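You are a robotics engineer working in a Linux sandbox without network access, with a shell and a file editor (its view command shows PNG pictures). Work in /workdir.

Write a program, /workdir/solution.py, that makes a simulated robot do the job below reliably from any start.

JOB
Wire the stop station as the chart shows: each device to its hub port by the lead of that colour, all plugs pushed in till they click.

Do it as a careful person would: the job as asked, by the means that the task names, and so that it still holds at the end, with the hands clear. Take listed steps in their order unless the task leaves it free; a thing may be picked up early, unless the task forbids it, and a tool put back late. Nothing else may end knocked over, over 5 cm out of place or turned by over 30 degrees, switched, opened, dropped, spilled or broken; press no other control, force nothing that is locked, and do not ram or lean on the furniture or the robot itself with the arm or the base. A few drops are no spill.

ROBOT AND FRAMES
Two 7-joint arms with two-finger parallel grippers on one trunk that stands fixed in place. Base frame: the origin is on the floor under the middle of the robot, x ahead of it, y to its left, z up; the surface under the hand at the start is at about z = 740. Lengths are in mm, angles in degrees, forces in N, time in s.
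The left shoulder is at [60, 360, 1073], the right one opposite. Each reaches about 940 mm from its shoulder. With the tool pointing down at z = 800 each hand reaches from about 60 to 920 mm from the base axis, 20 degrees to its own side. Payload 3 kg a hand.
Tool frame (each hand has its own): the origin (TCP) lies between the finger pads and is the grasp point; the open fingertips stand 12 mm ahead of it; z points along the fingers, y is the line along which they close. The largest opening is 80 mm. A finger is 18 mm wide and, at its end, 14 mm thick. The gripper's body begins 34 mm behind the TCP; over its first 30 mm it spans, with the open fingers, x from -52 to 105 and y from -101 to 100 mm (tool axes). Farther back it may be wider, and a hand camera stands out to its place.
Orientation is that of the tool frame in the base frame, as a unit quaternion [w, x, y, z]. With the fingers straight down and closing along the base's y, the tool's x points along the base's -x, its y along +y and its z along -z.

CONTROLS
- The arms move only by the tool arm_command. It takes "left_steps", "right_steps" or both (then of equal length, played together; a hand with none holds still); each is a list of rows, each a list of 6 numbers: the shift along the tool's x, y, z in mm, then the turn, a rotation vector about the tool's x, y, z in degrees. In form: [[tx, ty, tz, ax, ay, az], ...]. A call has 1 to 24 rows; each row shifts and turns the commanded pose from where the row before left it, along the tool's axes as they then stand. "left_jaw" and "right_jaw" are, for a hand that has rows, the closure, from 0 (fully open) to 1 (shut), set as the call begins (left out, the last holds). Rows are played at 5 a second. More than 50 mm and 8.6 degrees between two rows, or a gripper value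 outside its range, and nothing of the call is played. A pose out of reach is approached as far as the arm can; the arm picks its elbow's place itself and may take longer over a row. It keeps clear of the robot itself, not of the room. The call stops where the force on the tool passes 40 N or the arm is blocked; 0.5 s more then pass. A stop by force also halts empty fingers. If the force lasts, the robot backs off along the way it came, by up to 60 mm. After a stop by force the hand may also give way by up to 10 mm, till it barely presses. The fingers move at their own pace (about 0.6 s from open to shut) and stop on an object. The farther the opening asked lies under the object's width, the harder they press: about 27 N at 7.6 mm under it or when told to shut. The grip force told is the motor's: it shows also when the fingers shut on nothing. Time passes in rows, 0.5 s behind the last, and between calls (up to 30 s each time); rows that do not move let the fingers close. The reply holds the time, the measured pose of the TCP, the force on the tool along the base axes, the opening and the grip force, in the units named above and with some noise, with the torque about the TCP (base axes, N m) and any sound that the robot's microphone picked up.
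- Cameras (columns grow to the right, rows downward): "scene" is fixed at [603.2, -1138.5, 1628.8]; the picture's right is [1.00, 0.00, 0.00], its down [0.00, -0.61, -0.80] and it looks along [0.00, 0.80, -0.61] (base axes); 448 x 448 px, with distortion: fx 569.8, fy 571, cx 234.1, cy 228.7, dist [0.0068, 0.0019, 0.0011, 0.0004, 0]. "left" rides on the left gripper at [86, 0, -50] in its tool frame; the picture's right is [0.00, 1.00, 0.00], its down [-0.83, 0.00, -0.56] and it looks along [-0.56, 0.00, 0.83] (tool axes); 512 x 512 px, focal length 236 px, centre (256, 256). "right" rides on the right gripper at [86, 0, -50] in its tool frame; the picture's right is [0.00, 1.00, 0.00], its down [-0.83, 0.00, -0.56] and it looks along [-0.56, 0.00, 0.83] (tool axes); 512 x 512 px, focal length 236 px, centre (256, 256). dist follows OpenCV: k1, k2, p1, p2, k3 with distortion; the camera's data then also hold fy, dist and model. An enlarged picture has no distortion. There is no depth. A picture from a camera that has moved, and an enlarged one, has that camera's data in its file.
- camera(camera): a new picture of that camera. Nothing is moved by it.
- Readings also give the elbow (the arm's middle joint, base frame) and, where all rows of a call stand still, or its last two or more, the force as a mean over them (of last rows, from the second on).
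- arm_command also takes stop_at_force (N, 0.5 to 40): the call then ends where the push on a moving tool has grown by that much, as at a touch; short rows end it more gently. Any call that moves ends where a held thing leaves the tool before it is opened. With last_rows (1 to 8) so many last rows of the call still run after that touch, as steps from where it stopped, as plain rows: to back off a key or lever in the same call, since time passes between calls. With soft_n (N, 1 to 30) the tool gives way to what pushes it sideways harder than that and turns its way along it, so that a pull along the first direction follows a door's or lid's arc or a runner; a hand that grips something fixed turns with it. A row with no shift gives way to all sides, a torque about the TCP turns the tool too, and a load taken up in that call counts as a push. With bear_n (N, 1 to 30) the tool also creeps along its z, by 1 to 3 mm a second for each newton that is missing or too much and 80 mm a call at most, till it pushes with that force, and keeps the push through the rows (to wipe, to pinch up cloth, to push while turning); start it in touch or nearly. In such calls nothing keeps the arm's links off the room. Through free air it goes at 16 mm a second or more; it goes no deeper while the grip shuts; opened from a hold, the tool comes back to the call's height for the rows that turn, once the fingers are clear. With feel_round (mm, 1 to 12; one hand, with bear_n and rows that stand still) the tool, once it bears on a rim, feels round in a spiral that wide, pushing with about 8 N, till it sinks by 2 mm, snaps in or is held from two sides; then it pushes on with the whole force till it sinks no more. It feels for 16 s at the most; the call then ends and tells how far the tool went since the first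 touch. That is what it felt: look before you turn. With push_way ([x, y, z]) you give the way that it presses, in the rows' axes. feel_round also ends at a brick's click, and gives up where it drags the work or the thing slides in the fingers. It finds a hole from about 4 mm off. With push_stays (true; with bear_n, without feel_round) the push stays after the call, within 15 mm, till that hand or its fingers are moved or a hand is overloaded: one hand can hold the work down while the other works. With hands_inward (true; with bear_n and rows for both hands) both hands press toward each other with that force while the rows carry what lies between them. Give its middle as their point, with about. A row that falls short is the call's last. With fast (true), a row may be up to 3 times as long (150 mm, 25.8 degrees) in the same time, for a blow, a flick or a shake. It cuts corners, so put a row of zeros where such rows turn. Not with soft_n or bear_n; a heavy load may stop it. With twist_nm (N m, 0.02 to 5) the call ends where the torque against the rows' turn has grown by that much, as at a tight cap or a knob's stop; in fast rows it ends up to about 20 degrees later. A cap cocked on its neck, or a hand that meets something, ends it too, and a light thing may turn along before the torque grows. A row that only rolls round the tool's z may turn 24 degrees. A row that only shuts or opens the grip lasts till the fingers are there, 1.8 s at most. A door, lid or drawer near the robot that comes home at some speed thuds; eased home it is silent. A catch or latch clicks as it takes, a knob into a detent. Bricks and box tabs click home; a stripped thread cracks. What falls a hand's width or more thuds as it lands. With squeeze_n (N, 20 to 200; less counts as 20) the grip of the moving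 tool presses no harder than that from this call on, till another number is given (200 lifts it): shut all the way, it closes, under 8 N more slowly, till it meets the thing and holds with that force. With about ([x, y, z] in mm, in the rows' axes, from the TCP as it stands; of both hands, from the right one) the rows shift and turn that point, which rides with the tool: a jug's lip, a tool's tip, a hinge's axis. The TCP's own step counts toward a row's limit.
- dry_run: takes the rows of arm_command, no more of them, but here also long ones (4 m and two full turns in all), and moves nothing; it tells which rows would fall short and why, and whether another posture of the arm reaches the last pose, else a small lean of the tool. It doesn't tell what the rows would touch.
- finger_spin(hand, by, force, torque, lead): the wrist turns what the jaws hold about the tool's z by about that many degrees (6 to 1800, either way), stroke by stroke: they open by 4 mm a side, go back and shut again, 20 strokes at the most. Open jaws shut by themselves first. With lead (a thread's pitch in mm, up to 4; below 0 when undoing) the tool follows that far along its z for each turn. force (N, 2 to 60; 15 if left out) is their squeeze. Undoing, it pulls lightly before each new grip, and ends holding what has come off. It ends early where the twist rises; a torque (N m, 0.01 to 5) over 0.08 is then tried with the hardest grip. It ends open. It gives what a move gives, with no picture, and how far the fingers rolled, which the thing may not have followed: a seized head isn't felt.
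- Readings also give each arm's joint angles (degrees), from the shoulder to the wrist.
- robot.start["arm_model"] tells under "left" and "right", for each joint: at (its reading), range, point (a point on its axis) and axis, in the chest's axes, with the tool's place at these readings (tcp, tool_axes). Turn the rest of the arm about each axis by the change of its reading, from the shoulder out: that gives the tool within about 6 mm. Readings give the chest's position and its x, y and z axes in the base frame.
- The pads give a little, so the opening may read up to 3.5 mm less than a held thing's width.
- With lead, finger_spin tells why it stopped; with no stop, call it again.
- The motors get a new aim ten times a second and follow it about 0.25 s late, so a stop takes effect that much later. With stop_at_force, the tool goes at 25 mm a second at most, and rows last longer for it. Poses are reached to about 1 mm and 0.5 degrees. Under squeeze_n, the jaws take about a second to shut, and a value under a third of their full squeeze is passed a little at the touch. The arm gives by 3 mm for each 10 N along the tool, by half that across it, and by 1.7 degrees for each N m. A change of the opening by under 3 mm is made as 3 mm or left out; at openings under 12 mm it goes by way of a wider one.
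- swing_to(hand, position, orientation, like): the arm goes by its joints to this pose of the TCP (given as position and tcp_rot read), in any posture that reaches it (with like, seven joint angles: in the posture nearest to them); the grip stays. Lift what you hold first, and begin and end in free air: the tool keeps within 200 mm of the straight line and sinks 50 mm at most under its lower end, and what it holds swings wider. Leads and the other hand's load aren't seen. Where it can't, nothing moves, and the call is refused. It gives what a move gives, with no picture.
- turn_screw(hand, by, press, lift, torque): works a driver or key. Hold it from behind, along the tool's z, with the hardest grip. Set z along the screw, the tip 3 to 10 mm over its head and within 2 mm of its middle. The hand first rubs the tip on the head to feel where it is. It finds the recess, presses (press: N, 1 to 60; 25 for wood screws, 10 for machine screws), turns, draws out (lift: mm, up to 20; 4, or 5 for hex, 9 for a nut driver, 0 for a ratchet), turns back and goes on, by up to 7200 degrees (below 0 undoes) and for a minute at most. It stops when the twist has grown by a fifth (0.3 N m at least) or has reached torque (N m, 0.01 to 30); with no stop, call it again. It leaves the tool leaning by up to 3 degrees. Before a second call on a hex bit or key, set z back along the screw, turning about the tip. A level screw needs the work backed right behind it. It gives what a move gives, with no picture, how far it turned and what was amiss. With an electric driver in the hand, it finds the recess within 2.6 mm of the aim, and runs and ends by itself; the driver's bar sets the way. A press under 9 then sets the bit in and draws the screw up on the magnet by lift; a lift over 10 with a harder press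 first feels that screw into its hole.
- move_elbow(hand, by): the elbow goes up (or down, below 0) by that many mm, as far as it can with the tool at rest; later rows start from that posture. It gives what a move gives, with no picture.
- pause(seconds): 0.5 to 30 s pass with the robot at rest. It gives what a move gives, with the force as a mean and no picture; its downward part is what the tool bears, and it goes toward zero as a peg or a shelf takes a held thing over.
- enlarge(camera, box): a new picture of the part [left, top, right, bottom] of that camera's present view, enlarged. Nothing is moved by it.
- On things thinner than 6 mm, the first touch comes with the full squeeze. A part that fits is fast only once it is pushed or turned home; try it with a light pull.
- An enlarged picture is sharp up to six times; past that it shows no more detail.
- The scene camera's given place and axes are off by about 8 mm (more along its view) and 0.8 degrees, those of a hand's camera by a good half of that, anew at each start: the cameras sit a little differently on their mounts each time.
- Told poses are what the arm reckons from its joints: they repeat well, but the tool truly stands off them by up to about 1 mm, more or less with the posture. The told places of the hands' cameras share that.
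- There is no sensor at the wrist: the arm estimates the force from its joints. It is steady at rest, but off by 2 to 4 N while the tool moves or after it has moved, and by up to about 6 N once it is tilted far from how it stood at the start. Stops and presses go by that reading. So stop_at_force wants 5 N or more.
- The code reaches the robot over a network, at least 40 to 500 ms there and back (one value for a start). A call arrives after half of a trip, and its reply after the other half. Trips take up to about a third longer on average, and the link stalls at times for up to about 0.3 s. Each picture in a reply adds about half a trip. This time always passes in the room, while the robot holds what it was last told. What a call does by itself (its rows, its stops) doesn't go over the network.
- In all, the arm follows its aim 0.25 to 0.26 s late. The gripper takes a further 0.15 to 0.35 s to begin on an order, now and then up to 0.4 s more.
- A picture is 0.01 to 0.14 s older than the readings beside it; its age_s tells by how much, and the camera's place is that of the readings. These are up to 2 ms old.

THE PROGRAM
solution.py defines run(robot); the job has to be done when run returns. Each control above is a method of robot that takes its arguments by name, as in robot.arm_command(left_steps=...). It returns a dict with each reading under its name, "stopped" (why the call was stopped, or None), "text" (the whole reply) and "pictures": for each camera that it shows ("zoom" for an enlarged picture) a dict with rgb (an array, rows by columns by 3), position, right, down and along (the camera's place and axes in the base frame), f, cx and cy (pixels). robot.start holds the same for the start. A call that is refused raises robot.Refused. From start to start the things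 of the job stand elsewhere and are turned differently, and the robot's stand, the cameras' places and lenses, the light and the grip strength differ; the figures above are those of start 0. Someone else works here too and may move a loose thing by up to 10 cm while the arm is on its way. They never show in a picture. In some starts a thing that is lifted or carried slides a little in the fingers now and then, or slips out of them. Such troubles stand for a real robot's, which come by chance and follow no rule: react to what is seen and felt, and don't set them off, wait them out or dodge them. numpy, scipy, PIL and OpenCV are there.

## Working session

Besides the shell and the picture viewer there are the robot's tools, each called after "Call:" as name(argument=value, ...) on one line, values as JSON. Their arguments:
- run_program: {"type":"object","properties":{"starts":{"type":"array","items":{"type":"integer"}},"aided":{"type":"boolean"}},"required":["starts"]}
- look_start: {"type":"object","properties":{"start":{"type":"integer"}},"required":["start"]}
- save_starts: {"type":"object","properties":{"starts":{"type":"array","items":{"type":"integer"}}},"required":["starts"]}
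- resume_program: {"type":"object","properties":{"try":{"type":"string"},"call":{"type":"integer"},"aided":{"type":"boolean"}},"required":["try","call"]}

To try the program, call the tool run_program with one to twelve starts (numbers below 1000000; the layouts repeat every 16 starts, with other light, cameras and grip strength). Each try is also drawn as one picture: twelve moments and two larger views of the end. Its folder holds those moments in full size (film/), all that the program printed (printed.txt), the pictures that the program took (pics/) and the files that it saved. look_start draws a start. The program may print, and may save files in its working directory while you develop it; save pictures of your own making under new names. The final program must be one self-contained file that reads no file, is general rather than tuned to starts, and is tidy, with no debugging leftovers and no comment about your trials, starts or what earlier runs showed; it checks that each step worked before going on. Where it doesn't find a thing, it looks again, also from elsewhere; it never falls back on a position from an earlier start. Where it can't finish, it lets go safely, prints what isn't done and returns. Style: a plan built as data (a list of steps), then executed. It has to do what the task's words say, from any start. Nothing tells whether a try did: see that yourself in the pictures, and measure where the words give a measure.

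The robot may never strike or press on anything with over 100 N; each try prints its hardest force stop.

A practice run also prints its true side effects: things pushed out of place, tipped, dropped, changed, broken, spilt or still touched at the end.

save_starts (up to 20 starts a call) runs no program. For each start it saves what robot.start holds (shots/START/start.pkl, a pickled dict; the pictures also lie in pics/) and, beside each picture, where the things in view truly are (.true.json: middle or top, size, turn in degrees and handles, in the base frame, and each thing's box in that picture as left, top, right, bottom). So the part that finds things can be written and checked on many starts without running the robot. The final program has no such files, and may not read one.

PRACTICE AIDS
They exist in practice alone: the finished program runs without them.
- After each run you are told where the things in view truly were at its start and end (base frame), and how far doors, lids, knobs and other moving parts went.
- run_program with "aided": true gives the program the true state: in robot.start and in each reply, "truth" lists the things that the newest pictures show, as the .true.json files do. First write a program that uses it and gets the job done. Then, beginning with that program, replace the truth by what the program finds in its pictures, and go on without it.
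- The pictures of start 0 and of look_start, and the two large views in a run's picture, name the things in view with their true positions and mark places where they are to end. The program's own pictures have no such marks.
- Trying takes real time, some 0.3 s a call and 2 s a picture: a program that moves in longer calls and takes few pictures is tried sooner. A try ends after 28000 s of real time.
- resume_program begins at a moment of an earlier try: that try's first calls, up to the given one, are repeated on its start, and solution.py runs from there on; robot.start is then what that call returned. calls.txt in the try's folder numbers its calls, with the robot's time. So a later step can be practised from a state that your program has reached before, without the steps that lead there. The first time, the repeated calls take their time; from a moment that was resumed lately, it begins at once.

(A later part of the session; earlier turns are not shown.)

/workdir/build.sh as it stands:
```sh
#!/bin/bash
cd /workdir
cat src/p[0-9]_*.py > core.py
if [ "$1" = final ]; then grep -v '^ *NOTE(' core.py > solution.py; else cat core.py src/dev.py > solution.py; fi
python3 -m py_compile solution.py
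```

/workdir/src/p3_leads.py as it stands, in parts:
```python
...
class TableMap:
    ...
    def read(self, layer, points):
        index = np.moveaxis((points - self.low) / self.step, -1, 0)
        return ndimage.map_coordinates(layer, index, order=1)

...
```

```bash
cd /workdir && cat > sm.py <<'E'
import sys,glob,re
for d in sorted(glob.glob('runs/%s_start*'%sys.argv[1]),key=lambda d:int(d.split('start')[1])):
    if len(sys.argv)>2 and d.split('start')[1] not in sys.argv[2:]: continue
    L=open(d+'/trace.txt').read().split('\n'); out=[]; n='0'; F=0
    for i,l in enumerate(L):
        m=re.match(r'(\d+) ',l)
        if m: n=m.group(1)
        if l.startswith('  # ') and l.strip()=='#' and i+1<len(L):
            w=L[i+1].split()
            if len(w)>3 and w[2] in('take','drag'): out.append('%s:%s-%s%s(%s)'%(n,w[1],w[2][0].upper(),w[3][0],w[0]))
            elif i+1<len(L) and not L[i+1].strip(): out.append(n+':NOOPT')
        if 'TROUBLE' in l: out.append('\n    !%s %s\n   '%(n,l[12:130]))
        if l.startswith('SHORT'): out.append('[short %s]'%n)
        if 'limit at 40' in l: out.append('[40N %s]'%n)
        if 'left the tool' in l: out.append('[left %s]'%n)
        for h in ('snap','pop','thud'):
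            if m and h in l[-25:]: out.append({'snap':'*'}.get(h,'[%s %s]'%(h,n)))
        if 'Traceback' in l: out.append('CRASH '+L[-3]+L[-2])
    print(d.split('_')[1],'(%d)'%(int(d.split('start')[1])%16),open(d+'/printed.txt').read().strip()[-200:].replace('\n',' | '),'\n   ',' '.join(out))
E
./build.sh
```

```text
(no output)
```

Call:
run_program(starts=[0,1,2,4,6,11], aided=true)

```text
start 0: the program ran to its end; ended at 435 s after 267 calls; force stops 0; side effects: none; picture: runs/018_start0/film.png
truly, at the start (base frame, mm): yellow lead middle [609.0, -226.0, 743.0]; yellow plug middle [724.0, -191.0, 747.0], turned -86.0 degrees; yellow plug middle [728.0, -243.0, 747.0], turned -86.0 degrees; green lead middle [442.0, 309.0, 743.0]; green plug middle [555.0, 351.0, 747.0], turned -82.0 degrees; green plug middle [562.0, 299.0, 747.0], turned -82.0 degrees; red lead middle [630.0, -397.0, 743.0]; red plug middle [748.0, -374.0, 747.0], turned -91.0 degrees; red plug middle [747.0, -426.0, 747.0], turned -91.0 degrees; blue lead middle [528.0, -24.0, 743.0]; blue plug middle [607.0, 67.0, 747.0], turned -54.0 degrees; blue plug middle [638.0, 25.0, 747.0], turned -53.0 degrees; white lead middle [607.0, 101.0, 743.0]; white plug middle [708.0, 100.0, 747.0], turned -79.0 degrees; white plug middle [718.0, 49.0, 747.0], turned -79.0 degrees
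truly, at the end (base frame, mm): yellow lead middle [621.0, 175.0, 768.0]; yellow plug middle [727.0, 275.0, 785.0], turned -89.0 degrees; yellow plug middle [727.0, 75.0, 785.0], turned -90.0 degrees; green lead middle [622.0, 96.0, 766.0]; green plug middle [727.0, 200.0, 785.0], turned -90.0 degrees; green plug middle [727.0, -5.0, 785.0], turned -90.0 degrees; red lead middle [629.0, -8.0, 770.0]; red plug middle [727.0, 115.0, 785.0], turned -90.0 degrees; red plug middle [726.0, -130.0, 785.0], turned -90.0 degrees; blue lead middle [630.0, -85.0, 764.0]; blue plug middle [727.0, 35.0, 785.0], turned -90.0 degrees; blue plug middle [727.0, -205.0, 785.0], turned -90.0 degrees; white lead middle [631.0, 100.0, 743.0]; white plug middle [733.0, 93.0, 747.0], turned -80.0 degrees; white plug middle [748.0, 79.0, 747.0], turned -64.0 degrees
GAVE UP 4

start 1: the program ran to its end; ended at 329 s after 196 calls; force stops 0; side effects: ss red lead b is still touched; picture: runs/018_start1/film.png
truly, at the start (base frame, mm): yellow lead middle [452.0, -189.0, 743.0]; yellow plug middle [544.0, -111.0, 747.0], turned -62.0 degrees; yellow plug middle [569.0, -157.0, 747.0], turned -62.0 degrees; green lead middle [598.0, 397.0, 743.0]; green plug middle [716.0, 373.0, 747.0], turned -114.0 degrees; green plug middle [695.0, 325.0, 747.0], turned -114.0 degrees; red lead middle [576.0, -282.0, 743.0]; red plug middle [688.0, -237.0, 747.0], turned -81.0 degrees; red plug middle [697.0, -289.0, 747.0], turned -81.0 degrees; blue lead middle [510.0, 27.0, 743.0]; blue plug middle [620.0, 77.0, 747.0], turned -78.0 degrees; blue plug middle [630.0, 26.0, 747.0], turned -78.0 degrees; white lead middle [597.0, 246.0, 743.0]; white plug middle [716.0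, 265.0, 747.0], turned -93.0 degrees; white plug middle [713.0, 213.0, 747.0], turned -93.0 degrees
truly, at the end (base frame, mm): yellow lead middle [622.0, 175.0, 765.0]; yellow plug middle [727.0, 275.0, 785.0], turned -90.0 degrees; yellow plug middle [727.0, 75.0, 785.0], turned -90.0 degrees; green lead middle [598.0, 397.0, 743.0]; green plug middle [716.0, 373.0, 747.0], turned -114.0 degrees; green plug middle [695.0, 325.0, 747.0], turned -114.0 degrees; red lead middle [495.0, -199.0, 785.0]; red plug middle [528.0, -65.0, 748.0], turned -24.0 degrees; red plug middle [598.0, -173.0, 868.0], turned -67.0 degrees; blue lead middle [630.0, -85.0, 765.0]; blue plug middle [727.0, 35.0, 785.0], turned -90.0 degrees; blue plug middle [727.0, -205.0, 785.0], turned -90.0 degrees; white lead middle [597.0, 246.0, 743.0]; white plug middle [716.0, 265.0, 747.0], turned -93.0 degrees; white plug middle [713.0, 213.0, 747.0], turned -93.0 degrees
GAVE UP 2

start 2: the program ran to its end; ended at 350 s after 182 calls; force stops 0; side effects: ss green lead b is still touched; picture: runs/018_start2/film.png
truly, at the start (base frame, mm): yellow lead middle [516.0, 15.0, 747.0]; yellow plug middle [640.0, 13.0, 748.0], turned -103.0 degrees; yellow plug middle [620.0, -42.0, 750.0], turned -104.0 degrees; green lead middle [472.0, 472.0, 743.0]; green plug middle [593.0, 475.0, 747.0], turned -101.0 degrees; green plug middle [583.0, 424.0, 747.0], turned -101.0 degrees; red lead middle [609.0, -75.0, 743.0]; red plug middle [723.0, -115.0, 747.0], turned -125.0 degrees; red plug middle [693.0, -158.0, 747.0], turned -125.0 degrees; blue lead middle [542.0, 40.0, 743.0]; blue plug middle [625.0, 127.0, 747.0], turned -59.0 degrees; blue plug middle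 [655.0, 84.0, 747.0], turned -55.0 degrees; white lead middle [610.0, 318.0, 743.0]; white plug middle [696.0, 403.0, 747.0], turned -58.0 degrees; white plug middle [724.0, 358.0, 747.0], turned -58.0 degrees
truly, at the end (base frame, mm): green lead middle [435.0, 282.0, 746.0]; green plug middle [501.0, 367.0, 747.0], turned -56.0 degrees; green plug middle [516.0, 376.0, 762.0], turned -31.0 degrees; white lead middle [637.0, 339.0, 743.0]; white plug middle [725.0, 437.0, 748.0], turned -54.0 degrees; white plug middle [757.0, 347.0, 747.0], turned -66.0 degrees
GAVE UP 0

start 4: the program ran to its end; ended at 306 s after 183 calls; force stops 0; side effects: none; picture: runs/018_start4/film.png
truly, at the start (base frame, mm): yellow lead middle [501.0, -167.0, 743.0]; yellow plug middle [620.0, -188.0, 747.0], turned -112.0 degrees; yellow plug middle [600.0, -236.0, 747.0], turned -112.0 degrees; green lead middle [566.0, 315.0, 743.0]; green plug middle [650.0, 399.0, 747.0], turned -58.0 degrees; green plug middle [680.0, 358.0, 747.0], turned -58.0 degrees; red lead middle [487.0, -253.0, 743.0]; red plug middle [601.0, -292.0, 747.0], turned -122.0 degrees; red plug middle [574.0, -337.0, 747.0], turned -122.0 degrees; blue lead middle [591.0, -3.0, 743.0]; blue plug middle [711.0, 11.0, 747.0], turned -96.0 degrees; blue plug middle [705.0, -41.0, 747.0], turned -96.0 degrees; white lead middle [516.0, 254.0, 747.0]; white plug middle [625.0, 210.0, 747.0], turned 72.0 degrees; white plug middle [593.0, 172.0, 748.0], turned 37.0 degrees
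truly, at the end (base frame, mm): yellow lead middle [502.0, -174.0, 743.0]; yellow plug middle [616.0, -193.0, 747.0], turned -112.0 degrees; yellow plug middle [614.0, -212.0, 747.0], turned -97.0 degrees; red lead middle [631.0, -8.0, 767.0]; red plug middle [726.0, 115.0, 785.0], turned -89.0 degrees; red plug middle [727.0, -130.0, 785.0], turned -90.0 degrees; blue lead middle [630.0, -85.0, 765.0]; blue plug middle [726.0, 35.0, 785.0], turned -90.0 degrees; blue plug middle [726.0, -205.0, 786.0], turned -90.0 degrees; white lead middle [498.0, 185.0, 746.0]; white plug middle [624.0, 204.0, 747.0], turned 101.0 degrees; white plug middle [506.0, 59.0, 748.0], turned 7.0 degrees
GAVE UP 2

start 6: the program ran to its end; ended at 612 s after 343 calls; force stops 0; side effects: none; picture: runs/018_start6/film.png
truly, at the start (base frame, mm): yellow lead middle [487.0, -214.0, 743.0]; yellow plug middle [605.0, -190.0, 747.0], turned -91.0 degrees; yellow plug middle [604.0, -242.0, 747.0], turned -91.0 degrees; green lead middle [620.0, 398.0, 743.0]; green plug middle [740.0, 379.0, 747.0], turned -111.0 degrees; green plug middle [721.0, 331.0, 747.0], turned -111.0 degrees; red lead middle [596.0, -331.0, 743.0]; red plug middle [714.0, -305.0, 747.0], turned -90.0 degrees; red plug middle [714.0, -357.0, 747.0], turned -90.0 degrees; blue lead middle [601.0, 19.0, 743.0]; blue plug middle [721.0, 16.0, 747.0], turned -104.0 degrees; blue plug middle [709.0, -34.0, 747.0], turned -104.0 degrees; white lead middle [560.0, 181.0, 743.0]; white plug middle [679.0, 166.0, 747.0], turned -110.0 degrees; white plug middle [662.0, 117.0, 747.0], turned -110.0 degrees
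truly, at the end (base frame, mm): yellow lead middle [622.0, 175.0, 765.0]; yellow plug middle [727.0, 275.0, 785.0], turned -90.0 degrees; yellow plug middle [727.0, 75.0, 785.0], turned -91.0 degrees; green lead middle [623.0, 97.0, 764.0]; green plug middle [727.0, 200.0, 785.0], turned -89.0 degrees; green plug middle [727.0, -5.0, 785.0], turned -90.0 degrees; red lead middle [630.0, -8.0, 770.0]; red plug middle [727.0, 115.0, 785.0], turned -90.0 degrees; red plug middle [727.0, -130.0, 785.0], turned -90.0 degrees; blue lead middle [366.0, -123.0, 731.0]; blue plug middle [457.0, -41.0, 748.0], turned -63.0 degrees; blue plug middle [483.0, -104.0, 748.0], turned -67.0 degrees; white lead middle [628.0, -163.0, 765.0]; white plug middle [727.0, -45.0, 785.0], turned -90.0 degrees; white plug middle [726.0, -280.0, 786.0], turned -90.0 degrees
GAVE UP 4

start 11: the program ran to its end; ended at 418 s after 243 calls; force stops 0; side effects: none; picture: runs/018_start11/film.png
truly, at the start (base frame, mm): yellow lead middle [528.0, -32.0, 743.0]; yellow plug middle [641.0, -74.0, 747.0], turned -123.0 degrees; yellow plug middle [613.0, -117.0, 747.0], turned -123.0 degrees; green lead middle [688.0, 422.0, 743.0]; green plug middle [809.0, 417.0, 747.0], turned -104.0 degrees; green plug middle [796.0, 367.0, 747.0], turned -104.0 degrees; red lead middle [650.0, -295.0, 743.0]; red plug middle [747.0, -224.0, 747.0], turned -66.0 degrees; red plug middle [768.0, -271.0, 747.0], turned -66.0 degrees; blue lead middle [617.0, 94.0, 743.0]; blue plug middle [731.0, 134.0, 747.0], turned -83.0 degrees; blue plug middle [737.0, 82.0, 747.0], turned -83.0 degrees; white lead middle [556.0, 284.0, 743.0]; white plug middle [670.0, 244.0, 747.0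], turned -122.0 degrees; white plug middle [642.0, 200.0, 747.0], turned -122.0 degrees
truly, at the end (base frame, mm): yellow lead middle [672.0, 175.0, 765.0]; yellow plug middle [777.0, 275.0, 785.0], turned -90.0 degrees; yellow plug middle [776.0, 75.0, 785.0], turned -90.0 degrees; green lead middle [672.0, 97.0, 767.0]; green plug middle [777.0, 200.0, 785.0], turned -90.0 degrees; green plug middle [776.0, -5.0, 786.0], turned -91.0 degrees; red lead middle [679.0, -8.0, 771.0]; red plug middle [777.0, 115.0, 785.0], turned -90.0 degrees; red plug middle [777.0, -130.0, 785.0], turned -90.0 degrees; blue lead middle [680.0, -84.0, 764.0]; blue plug middle [777.0, 35.0, 785.0], turned -90.0 degrees; blue plug middle [777.0, -205.0, 785.0], turned -90.0 degrees; white lead middle [678.0, -163.0, 765.0]; white plug middle [777.0, -45.0, 785.0], turned -90.0 degrees; white plug middle [777.0, -280.0, 785.0], turned -90.0 degrees
DONE
```

```bash
cd /workdir && python3 sm.py 018
```

```text
start0 (0) GAVE UP 4 
    26:blue-Tl(0.8) * * 55:green-Tr(1.8) 
    !70 carry_to_rail stopped in row 4 (left hand): the arm was blocked (arm near the other arm); the commanded pose is now th
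    
    !71 recover stopped in row 2 (left hand): the arm was blocked (arm near the other arm); the commanded pose is now the meas
    
    !74 lay_out stopped in row 1 (left hand): the arm was blocked (arm near the other arm); the commanded pose is now the meas
    83:green-Tl(0.8) 
    !90 take_first_plug stopped in row 6 (left hand): the force on the tool changed by as much as was asked; the commanded pos
    99:green-Dl(-0.6) 111:green-Tr(5.8) * * 140:red-Dr(6.7) 153:red-Tl(-5.0) * * 182:yellow-Dr(13.9) 194:yellow-Tl(-5.1) * * 
    !228 lay_out no lead lies where it can be taken 
    
    !239 lay_out no lead lies where it can be taken 
    
    !250 lay_out no lead lies where it can be taken 
    
    !261 lay_out no lead lies where it can be taken 
   
start1 (1) GAVE UP 2 
    26:blue-Tl(0.2) * * 57:yellow-Tl(1.2) * * 87:red-Dr(3.9) 99:red-Dr(-2.4) 111:red-Dr(-2.5) 123:red-Dr(-2.5) 135:red-Tl(-6.0) [short 150] 
    !152 carry_to_rail the left hand did not arrive 
    168:red-Tl(-1.0) [short 183] 
    !185 carry_to_rail the left hand did not arrive 
    [short 186] 
    !186 recover the left hand did not arrive
    [short 187] 
    !189 lay_out the left hand did not arrive 
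    [short 191] 
    !191 recover the left hand did not arrive
    [short 192] 
    !194 lay_out the left hand did not arrive 
    [short 196] 
    !196 recover the left hand did not arrive
   
start2 (2) GAVE UP 0 
    26:white-Dl(7.1) 38:white-Tr(-3.6) 
    !67 plug_into_hub the white plug does not click in 
    
    !78 recover stopped in row 8 (right hand): the force on the tool changed by as much as was asked; the commanded pose now l
    [thud 80] [thud 80] 82:white-Tr(1.5) 
    !87 take_first_plug the white lead has moved 
    [short 90] 
    !90 recover the left hand did not arrive
    94:white-Dl(1.5) 
    !98 lay_out the white lead has moved 
    107:green-Dl(4.4) 119:green-Dl(1.4) 132:green-Tr(-5.6) * 
    !168 plug_into_device the green plug does not click in 
    [pop 172] 
    !182 recover stopped in row 8 (right hand): the force on the tool changed by as much as was asked; the commanded pose now l
   
start4 (4) GAVE UP 2 
    26:blue-Tl(0.2) * * 55:red-Tr(1.6) * * 87:white-Tr(3.1) 
    !98 take_second_plug the white plug is not seen 
    110:white-Tr(-0.3) 
    !122 take_second_plug the white plug is not seen 
    135:white-Tr(4.7) 
    !147 take_second_plug the white plug is not seen 
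    160:yellow-Dr(5.1) 172:yellow-Tl(-5.3) 
    !177 take_first_plug the yellow lead has moved 
   
start6 (6) GAVE UP 4 
    26:blue-Tr(0.1) 
    !41 take_second_plug stopped in row 8 (left hand): the force on the tool changed by as much as was asked; the commanded po
    53:blue-Dr(-2.3) 65:blue-Tr(-0.9) 
    !78 take_second_plug stopped in row 6 (left hand): the force on the tool changed by as much as was asked; the commanded po
    90:white-Tl(1.1) * * 120:green-Dl(6.7) 133:green-Tr(-5.4) * * 164:yellow-Dr(7.0) 176:yellow-Tl(-6.0) * * 206:red-Dr(6.0) 218:red-Tl(-4.4) * * 249:blue-Dr(34.2) 262:blue-Tr(4.3) [short 269] 
    !271 take_first_plug the right hand did not arrive 
    283:blue-Tr(9.3) [short 290] 
    !292 take_first_plug the right hand did not arrive 
    304:blue-Tr(14.5) [short 311] 
    !313 take_first_plug the right hand did not arrive 
    325:blue-Tr(19.5) [short 332] 
    !334 take_first_plug the right hand did not arrive 
   
start11 (11) DONE 
    26:blue-Tr(0.6) * * 57:white-Tr(1.1) * * 89:yellow-Dl(6.1) 101:yellow-Tl(-6.0) * * 132:green-Dl(7.0) 145:green-Tr(-5.4) * * 176:red-Dr(18.3) 188:red-Tl(-6.0) 
    !202 take_second_plug stopped in row 5 (left hand): the arm was blocked (arm near the other arm); the commanded pose is now
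    214:red-Tl(-1.0) * *
```

```bash
cd /workdir && ls && wc -l src/*.py && cat build.sh && cat src/p0_head.py src/p1_rail.py
```

```text
__pycache__
a1.py
build.sh
cal.pkl
core.py
e2.py
e3.py
e4.py
e5.py
e_common.py
exp.sh
lib0.py
lib1.py
pics
runs
sh.py
shots
show.py
sm.py
solution.py
src
start0
t1.py
t10.py
t2.py
t3.py
t4.py
t5.py
t6.py
t7.py
t8.py
t9.py
top.py
util.py
v
   78 src/dev.py
  130 src/p0_head.py
  109 src/p1_rail.py
  191 src/p3_leads.py
  263 src/p4_station.py
   89 src/p5_arms.py
  281 src/p6_job.py
 1141 total
#!/bin/bash
cd /workdir
cat src/p[0-9]_*.py > core.py
if [ "$1" = final ]; then grep -v '^ *NOTE(' core.py > solution.py; else cat core.py src/dev.py > solution.py; fi
python3 -m py_compile solution.py
"""Wires the stop station as its chart shows.

The hand cameras find the sockets by their labels and read the chart. Each lead
is drawn by its cord to a free spot, taken by one plug in each hand and pushed
home at both ends.
"""
from collections import Counter
from dataclasses import dataclass, field
from itertools import product

import cv2
import numpy as np
from scipy import ndimage, optimize
from scipy.spatial import cKDTree
from scipy.spatial.transform import Rotation, Slerp

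HANDS = ("left", "right")
SIDE = {"left": 1, "right": -1}
OTHER = {"left": "right", "right": "left"}
COLOURS = ("red", "green", "blue", "yellow", "white")

# The bench and the parts, in mm.
TABLE = 740.0
SOCKET_HEIGHT = 45.0
SOCKET_OFFSETS = np.array([240.0, 165, 80, 40, 0, -40, -80, -165, -240, -315])
IS_PORT = np.abs(SOCKET_OFFSETS) < 100
LABEL_RISE = np.where(IS_PORT, 27.0, 28.2)      # from a socket up to the middle of its label
LABEL_SIZES = np.where(IS_PORT[:, None], [18.0, 20.0], [46.0, 25.0])
PLUG_RADIUS = 7.5
PLUG_HALF = 30.0
BODY_FRONT, NUT_FRONT = 10.0, 19.0              # along a plug, from its middle
PLUG_PROFILE = ([-30.1, -30, -19.1, -19, 19, 19.1, 29.5, 29.6], [2.5, 3.5, 4.5, 7.5, 7.5, 5, 5, 0])
CORD_RADIUS = 2.5
CORD_LENGTH = 375.0
CORD_STEP = 5.0

# A lead's colour as a multiple of the table's, and how well a plug must match its pattern.
TINTS = {"red": (1.57, 0.25, 0.20), "green": (0.33, 1.23, 0.52),
         "blue": (0.25, 0.67, 1.44), "yellow": (1.95, 1.47, 0.19)}
PLUG_MATCH = 0.62

# The hands.
FINGER_LINE = 0.29              # tangent of the angle from a hand camera's axis to the fingertips
CORD_GRIP = TABLE + 13.4        # height of the TCP with the fingertips just off the table
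CAMERA_FOOT = 120.0             # from a held plug back to where the camera comes lowest
PITCH = 25.0                    # a hand leans back by this much to hold a level plug
ROLL = 12.0                     # and outward by this much at the rail
ASIDE_ROLL = 22.0               # and by this much to make room for the other hand
PLUG_IN_HAND = np.array([7.0, 0.0, -8.0])       # the plug's middle from the TCP: ahead, left, up
REACH = 797.0                   # from the shoulder to the wrist
WRIST = 207.0                   # from the TCP back to the wrist
WIDE_OPEN, PLUG_OPENING, CORD_OPENING, SHUT = 80.0, 29.0, 20.0, 0.0
HAND_BALLS = np.array([[0, y, z, 24] for y in (-80, -40, 0, 40, 80) for z in (-55, -85)]
                      + [[0, 0, z, 55] for z in (-135, -180, -225)] + [[95, 0, -62, 22]], float)

# Views of the rail: back from it, each hand's distance from its middle, height, yaw, pitch, roll.
SURVEY_POSES = ((185, 150, 170, 0, 30, 0), (100, 190, 160, -30, 0, 0),
                (60, 150, 105, 0, 20, 0), (110, 170, 125, 20, 35, 15))


class Trouble(Exception):
    """A step did not work out."""


def heading(yaw):
    return np.array([np.cos(np.radians(yaw)), np.sin(np.radians(yaw))])


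def bearing(vector):
    return np.degrees(np.arctan2(vector[..., 1], vector[..., 0]))


def wrap(angle, period=360.0):
    return (angle + period / 2) % period - period / 2


def turned(vectors, angle):
    return vectors @ np.array([heading(angle), heading(angle + 90)])


def at_height(xy, z):
    xy = np.asarray(xy, float)
    return np.concatenate([xy, np.full(xy.shape[:-1] + (1,), float(z))], -1)


def point_tree(points):
    """For distances to these points on the table, of which there may be none."""
    return cKDTree(np.vstack([np.reshape(points, (-1, 2)), [[-1000, 0]]]))


# ---------------------------------------------------------------- pictures

class View:
    """A picture with its camera; `mount` corrects the camera's told pose."""

    def __init__(self, picture, hand, mount):
        self.rgb = np.asarray(picture["rgb"], np.float32)
        self.hand = hand
        self.focal = float(picture["f"])
        self.centre = np.array([picture["cx"], picture["cy"]], float) - 0.5
        self.told_place = np.array(picture["position"], float)
        self.told_axes = np.array([picture[k] for k in ("right", "down", "along")], float)
        self.correct(mount)

    def correct(self, mount):
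        self.place = self.told_place + mount[:3] @ self.told_axes
        self.axes = Rotation.from_rotvec(mount[3:], degrees=True).as_matrix() @ self.told_axes

    def project(self, points):
        local = (np.asarray(points, float) - self.place) @ self.axes.T
        return self.centre + self.focal * local[..., :2] / np.maximum(local[..., 2:], 1e-3)

    def rays(self, pixels):
        return at_height((np.asarray(pixels, float) - self.centre) / self.focal, 1.0) @ self.axes

    def clear_of_fingers(self, points):
        local = (points - self.place) @ self.axes.T
        return local[..., 1] < FINGER_LINE * local[..., 2]

    def sample(self, points, image=None):
        """The picture at a grid of points in space, and where it shows them."""
        pixels = self.project(points).astype(np.float32)
        shown = ((pixels > 1) & (pixels < len(self.rgb) - 2)).all(-1)
        image = self.rgb if image is None else image
        return cv2.remap(image, pixels, None, cv2.INTER_LINEAR), shown


def upright_grid(x, ys, zs):
    z, y = np.meshgrid(zs, ys, indexing="ij")
    return np.stack([np.full_like(y, x), y, z], -1)


# ---------------------------------------------------------------- the rail

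def find_rail(views):
    """Middles of the ten labels, roughly: the best match of their pattern."""
    step = 2.0
    ys = np.arange(900, -900, -step)
    zs = np.arange(18, -19, -step)
    offsets = np.arange(280, -360, -step)
    pattern = np.zeros((len(zs), len(offsets)), np.float32)
    for offset, (width, height) in zip(SOCKET_OFFSETS, LABEL_SIZES):
        pattern[np.ix_(np.abs(zs) < height / 2, np.abs(offsets - offset) < width / 2)] = 1
    pattern = cv2.GaussianBlur(pattern, (0, 0), 1.5)
    pattern -= pattern.mean()
    best = (0.0, None)
    for x in np.arange(600, 950, 4.0):
        grid = upright_grid(x, ys, zs + TABLE + SOCKET_HEIGHT + LABEL_RISE.mean())
        match = 0
        for view in views:
            strip, shown = view.sample(grid)
            white = strip.min(-1)
            if shown.mean() > 0.1:
                white = np.where(shown, white - white[shown].mean(), 0).astype(np.float32)
                match = match + cv2.matchTemplate(white, pattern, cv2.TM_CCOEFF_NORMED)[0]
        if np.max(match) > best[0]:
            best = (np.max(match), (x, ys[np.argmax(match)] - offsets[0]))
    if best[0] < 0.3 * len(views):
        raise Trouble("the rail is not seen")
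    x, y = best[1]
    return np.stack([np.full(len(LABEL_RISE), x), y + SOCKET_OFFSETS, TABLE + SOCKET_HEIGHT + LABEL_RISE], -1)


def label_pixel(view, middle, size, slack):
    """The pixel at the middle of a white label, if all of it is seen."""
    step = 0.25
    ys = middle[1] - np.arange(-size[0] / 2 - slack - 3, size[0] / 2 + slack + 3, step)
    zs = middle[2] - np.arange(-size[1] / 2 - slack - 3, size[1] / 2 + slack + 3, step)
    patch, shown = view.sample(upright_grid(middle[0], ys, zs))
    if shown.mean() < 0.8:
        return None
    white = patch.min(-1)
    core = np.ix_(np.abs(zs - middle[2]) < size[1] / 2, np.abs(ys - middle[1]) < size[0] / 2)
    paper, ground = np.percentile(white[core], 88), np.percentile(white, 35)
    _, parts = cv2.connectedComponents((white > 0.58 * paper + 0.42 * ground).astype(np.uint8))
    counts = np.bincount(parts[core].ravel(), minlength=2)[1:]
    if not counts.any():
        return None
    hull = cv2.convexHull(np.argwhere(parts == 1 + counts.argmax())[:, ::-1].astype(np.int32))
    left, top, width, height = cv2.boundingRect(hull)
    moments = cv2.moments(hull)
    whole = (np.abs(np.array([width, height]) * step - size) < 1.5 + 0.04 * size).all()
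    if not whole or moments["m00"] < 0.86 * width * height:
        return None
    if not shown[max(top - 4, 0):top + height + 4, max(left - 4, 0):left + width + 4].all():
        return None
    return view.project([middle[0], ys[0] - step * moments["m10"] / moments["m00"],
                         zs[0] - step * moments["m01"] / moments["m00"]])


def calibrate(views, labels):
    """Fits the labels' places and both cameras' mounts to all views at once."""
    def unpack(values):
        x, slope, z = values[12:15]
        ys = values[15:]
        places = np.stack([x + slope * (ys - ys.mean()) / 300, ys, z + LABEL_RISE], -1)
        return dict(zip(HANDS, values[:12].reshape(2, 6))), places

    def errors(values, sightings):
        mounts, places = unpack(values)
        out = [values[:12] / np.tile([5, 5, 5, 0.8, 0.8, 0.8], 2), values[13:14] / 2,
               (np.diff(values[15:]) - np.diff(SOCKET_OFFSETS)) / 2]
        for view, indices, pixels in sightings:
            view.correct(mounts[view.hand])
            reach = np.linalg.norm(places[indices] - view.place, axis=1)[:, None]
            blur = view.focal * (0.0012 + 0.15 / reach)
            out.append(((view.project(places[indices]) - pixels) / blur).ravel())
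        return np.concatenate(out)

    values = np.concatenate([np.zeros(12), [labels[0, 0], 0, labels[0, 2] - LABEL_RISE[0]], labels[:, 1]])
    for slack in (10, 4):
        sightings = []
        for view in views:
            found = {i: label_pixel(view, labels[i], LABEL_SIZES[i], slack) for i in range(len(labels))}
            indices = [i for i in found if found[i] is not None]
            if indices:
                sightings.append((view, indices, np.array([found[i] for i in indices])))
        for hand in HANDS:
            if sum(len(s[1]) >= 2 for s in sightings if s[0].hand == hand) < 3:
                raise Trouble("too few labels are seen")
        values = optimize.least_squares(errors, values, args=(sightings,), loss="cauchy").x
        mounts, labels = unpack(values)
        for view in views:
            view.correct(mounts[view.hand])
    return mounts, labels


def find_edge(views, face):
    """The x of the table's front edge, or of the nearest part of the table that is seen."""
    xs = np.arange(face - 480, face - 200, 2.0)
    edges = []
    for view in views:
        grid = np.stack(np.meshgrid(xs, view.place[1] + np.arange(-250, 251, 5.0), indexing="ij"), -1)
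        rgb, shown = view.sample(at_height(grid, TABLE))
        seen = shown.all(1)
        profile = np.log(np.median(rgb[seen], axis=1) + 5)
        change = np.linalg.norm(ndimage.gaussian_filter1d(profile, 1.5, axis=0, order=1), axis=1)
        edges.append(xs[seen][change.argmax() if change.max() > 0.012 else 0])
    return max(edges)
```

```bash
cd /workdir && cat src/p3_leads.py
```

```text
# ---------------------------------------------------------------- leads on the table

@dataclass
class Plug:
    """A plug on the table: its middle, and the way its nose points."""
    place: np.ndarray
    yaw: float
    score: float = 1.0
    cord: np.ndarray = None     # points CORD_STEP apart, from the plug's tail on

    def points(self):
        return self.place + np.outer(np.arange(-25, 31, CORD_STEP), heading(self.yaw))


@dataclass
class Lead:
    """What is seen of a loose lead."""
    plugs: list
    buried: int                 # how many points of its cord lie under another lead

    def points(self):
        return np.concatenate([np.zeros((0, 2))] + [part for p in self.plugs for part in (p.points(), p.cord)])

    def clearness(self):
        return sum(2 + plug.score + len(plug.cord) / 100 for plug in self.plugs)

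    def frame(self):
        """The point between the plugs, and the way that the lead points."""
        middle = np.mean([p.place for p in self.plugs], axis=0)
        far = np.mean([p.cord[:32][-1] for p in self.plugs], axis=0)
        return middle, bearing(middle - far)

    def by_hand(self):
        """The plug for each hand, so that the cord opens without a loop."""
        middle, yaw = self.frame()

        def leftness(plug):
            ways = np.unwrap(bearing(np.diff(plug.cord[::3], axis=0)), period=360)
            bend = ways[-1] - ways[0] if len(ways) > 9 else 0
            return (plug.place - middle) @ heading(yaw + 90) + (bend if abs(bend) > 100 else 0)

        return dict(zip(HANDS, sorted(self.plugs, key=leftness, reverse=True)))


def hue_of(colour):
    red, green, blue = np.moveaxis(np.asarray(colour), -1, 0)
    return np.degrees(np.arctan2(np.sqrt(3) * (green - blue), 2 * red - green - blue))


def colour_shares(ratio):
    """How much of each pixel each lead colour fills, from its ratio to the table."""
    chroma = ratio - ratio.mean(-1, keepdims=True)
    hue = hue_of(ratio)
    shares = {}
    for colour, tint in TINTS.items():
        pure = np.array(tint) - np.mean(tint)
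        alike = np.clip((24 - np.abs(wrap(hue - hue_of(tint)))) / 8, 0, 1)
        shares[colour] = np.clip(chroma @ pure / (pure @ pure), 0, 1) * alike
    grey = np.clip((0.36 - np.ptp(ratio, axis=-1) / ratio.max(-1)) / 0.1, 0, 1)
    shares["white"] = np.clip((ratio.min(-1) - 1.08) / 0.6, 0, 1) * grey
    return shares


def plug_pattern(cells, camera):
    """Where a plug shows its colour and where its black nose in the table's map.

    The cells and the camera are given from the plug's middle: along, across, up.
    """
    rays = at_height(cells, CORD_RADIUS - PLUG_RADIUS) - camera
    colour = np.zeros(cells.shape[:-1], np.float32)
    black = np.zeros_like(colour)
    for height in np.linspace(-PLUG_RADIUS, PLUG_RADIUS, 21):
        probe = camera + rays * (height - camera[2]) / rays[..., 2:]
        along = probe[..., 0]
        solid = np.hypot(probe[..., 1], height) < np.interp(along, *PLUG_PROFILE)
        colour[solid] = (along < BODY_FRONT)[solid]
        black[solid] = (along > NUT_FRONT)[solid]
    return [cv2.GaussianBlur(layer, (0, 0), 0.8).ravel() for layer in (colour, black)]


def correlation(samples, pattern):
    samples = samples - samples.mean(-1, keepdims=True)
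    pattern = pattern - pattern.mean()
    return samples @ pattern / (np.linalg.norm(samples, axis=-1) * np.linalg.norm(pattern) + 1e-6)


class TableMap:
    """The table from above in one view: the share of each lead colour in each cell."""

    def __init__(self, view, station, low, high, step):
        self.low, self.step, self.camera = np.array(low, float), step, view.place
        self.grid = np.stack(np.meshgrid(*(np.arange(a, b, step) for a, b in zip(low, high)),
                                         indexing="ij"), -1)
        cells = at_height(self.grid, TABLE + CORD_RADIUS)
        rgb, shown = view.sample(cells)
        shown &= ~station.hides(view.place, cells) & view.clear_of_fingers(cells)
        if not shown.any():
            raise Trouble("the table is not in view")
        usual = np.median(rgb[shown], axis=0)
        bare = shown & (np.ptp(rgb / usual, axis=-1) < 0.35)
        small = cv2.resize(np.where(bare[..., None], rgb, usual), None, fx=step / 3, fy=step / 3,
                           interpolation=cv2.INTER_AREA)
        ground = cv2.resize(cv2.medianBlur(small.astype(np.uint8), 27), rgb.shape[1::-1])
        ratio = np.where(shown[..., None], (rgb + 2) / (ground + 2.0), 1).astype(np.float32)
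        ratio = cv2.GaussianBlur(ratio, (0, 0), 0.6 / step)
        self.on_table = self.grid[..., 0] > station.edge
        self.shares = colour_shares(ratio)
        self.black = np.clip((0.7 - ratio.max(-1)) / 0.4, 0, 1)

    def read(self, layer, points):
        index = np.moveaxis((points - self.low) / self.step, -1, 0)
        return ndimage.map_coordinates(layer, index, order=1)

    def covered(self, colour):
        """Points that lead-sized stretches of this colour cover."""
        parts, _ = ndimage.label((self.shares[colour] > 0.3) & self.on_table, np.ones((3, 3)))
        areas = np.bincount(parts.ravel()) * self.step ** 2
        return self.grid[(parts > 0) & (areas[parts] > 70)]

    def fit_plug(self, colour, place):
        """The best match of a plug near a place."""
        cells = np.stack(np.meshgrid(np.arange(-36, 45, 1.5), np.arange(-18, 18.1, 1.5), indexing="ij"), -1)
        along, across = cells.reshape(-1, 2).T

        def score(poses, wanted):
            poses = np.atleast_2d(poses)
            ahead = heading(poses[:, 2]).T[:, None]
            points = poses[:, None, :2] + along[:, None] * ahead + across[:, None] * ahead[..., ::-1] * [-1, 1]
            return (0.8 * correlation(self.read(self.shares[colour], points), wanted[0])
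                    + 0.2 * correlation(self.read(self.black, points), wanted[1]))

        poses = np.array([[*(place + shift * heading(yaw) + aside * heading(yaw + 90)), yaw]
                          for yaw in range(0, 360, 12) for shift in (-3, 3, 9, 15) for aside in (-3, 0, 3)])
        pose = poses[score(poses, plug_pattern(cells, np.array([0, 0, 1000.0]))).argmax()]
        camera = at_height(turned(self.camera[:2] - pose[:2], -pose[2]), self.camera[2] - TABLE - PLUG_RADIUS)
        wanted = plug_pattern(cells, camera)
        best = optimize.minimize(lambda p: -score(p, wanted)[0], pose, method="Nelder-Mead", options=dict(
            initial_simplex=pose + np.vstack([np.zeros(3), np.diag([3, 3, 6])]), xatol=0.1, fatol=1e-3))
        return Plug(best.x[:2], wrap(best.x[2]), -best.fun)

    def plugs(self, colour):
        """The plugs of one colour, the clearest first, each with its cord."""
        size = 2 * round(4.5 / self.step) + 1
        thick = cv2.erode((self.shares[colour] * self.on_table).astype(np.float32),
                          cv2.getStructuringElement(cv2.MORPH_ELLIPSE, (size, size)))
        thick = cv2.GaussianBlur(thick, (0, 0), 2.5 / self.step)
        found = []
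        for _ in range(6):
            if thick.max() < 0.3:
                break
            place = self.grid[np.unravel_index(thick.argmax(), thick.shape)]
            plug = self.fit_plug(colour, place)
            offset = self.grid - plug.place
            thick[(np.abs(offset @ heading(plug.yaw) + 5) < 22) & (np.abs(offset @ heading(plug.yaw + 90)) < 10)] = 0
            thick[np.linalg.norm(self.grid - place, axis=-1) < 8] = 0
            if plug.score > PLUG_MATCH and all(np.linalg.norm(plug.place - p.place) > 11 for p in found):
                plug.cord = self.follow_cord(colour, plug)
                found.append(plug)
        return sorted(found, key=lambda plug: -plug.score)[:2]

    def follow_cord(self, colour, plug):
        """The smoothest track along the cord from a plug to past its middle, or as far as it is seen."""
        turns = np.arange(-21, 22, 3.5)
        tracks, ways = np.array([[plug.place - PLUG_HALF * heading(plug.yaw)]]), np.array([plug.yaw + 180])
        scores, gaps = np.zeros(1), np.zeros(1)
        best_score, best = 0.0, tracks[0]
        while len(tracks) and tracks.shape[1] * CORD_STEP < 0.58 * CORD_LENGTH:
            parents, turn = np.repeat(np.arange(len(ways)), len(turns)), np.tile(turns, len(ways))
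            ways = ways[parents] + turn
            points = tracks[parents, -1] + CORD_STEP * heading(ways).T
            share = self.read(self.shares[colour], points)
            scores = scores[parents] + np.minimum(share / 0.45, 1) + 0.05 * share - 0.5 * (turn / 16) ** 2
            gaps = np.where(share > 0.2, 0, gaps[parents] + 1)
            order = np.flatnonzero(gaps < 6)
            order = order[np.argsort(-scores[order])]
            states = np.round(np.column_stack([points / 1.5, ways / 3.5])[order])
            keep = order[np.sort(np.unique(states, axis=0, return_index=True)[1])[:150]]
            tracks = np.concatenate([tracks[parents[keep]], points[keep, None]], axis=1)
            ways, scores, gaps = ways[keep], scores[keep], gaps[keep]
            if len(keep) and scores[0] > best_score + 0.3:
                best_score, best = scores[0], tracks[0]
        return best

    def lead(self, colour):
        plugs = self.plugs(colour)
        cords = np.concatenate([plug.cord for plug in plugs] + [np.zeros((0, 2))])
        fine = np.concatenate([cords, (cords[1:] + cords[:-1]) / 2])
        others = np.max([self.read(self.shares[c], fine) for c in COLOURS if c != colour], axis=0)
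        return Lead(plugs, int((others > self.read(self.shares[colour], fine) + 0.2).sum()))
```

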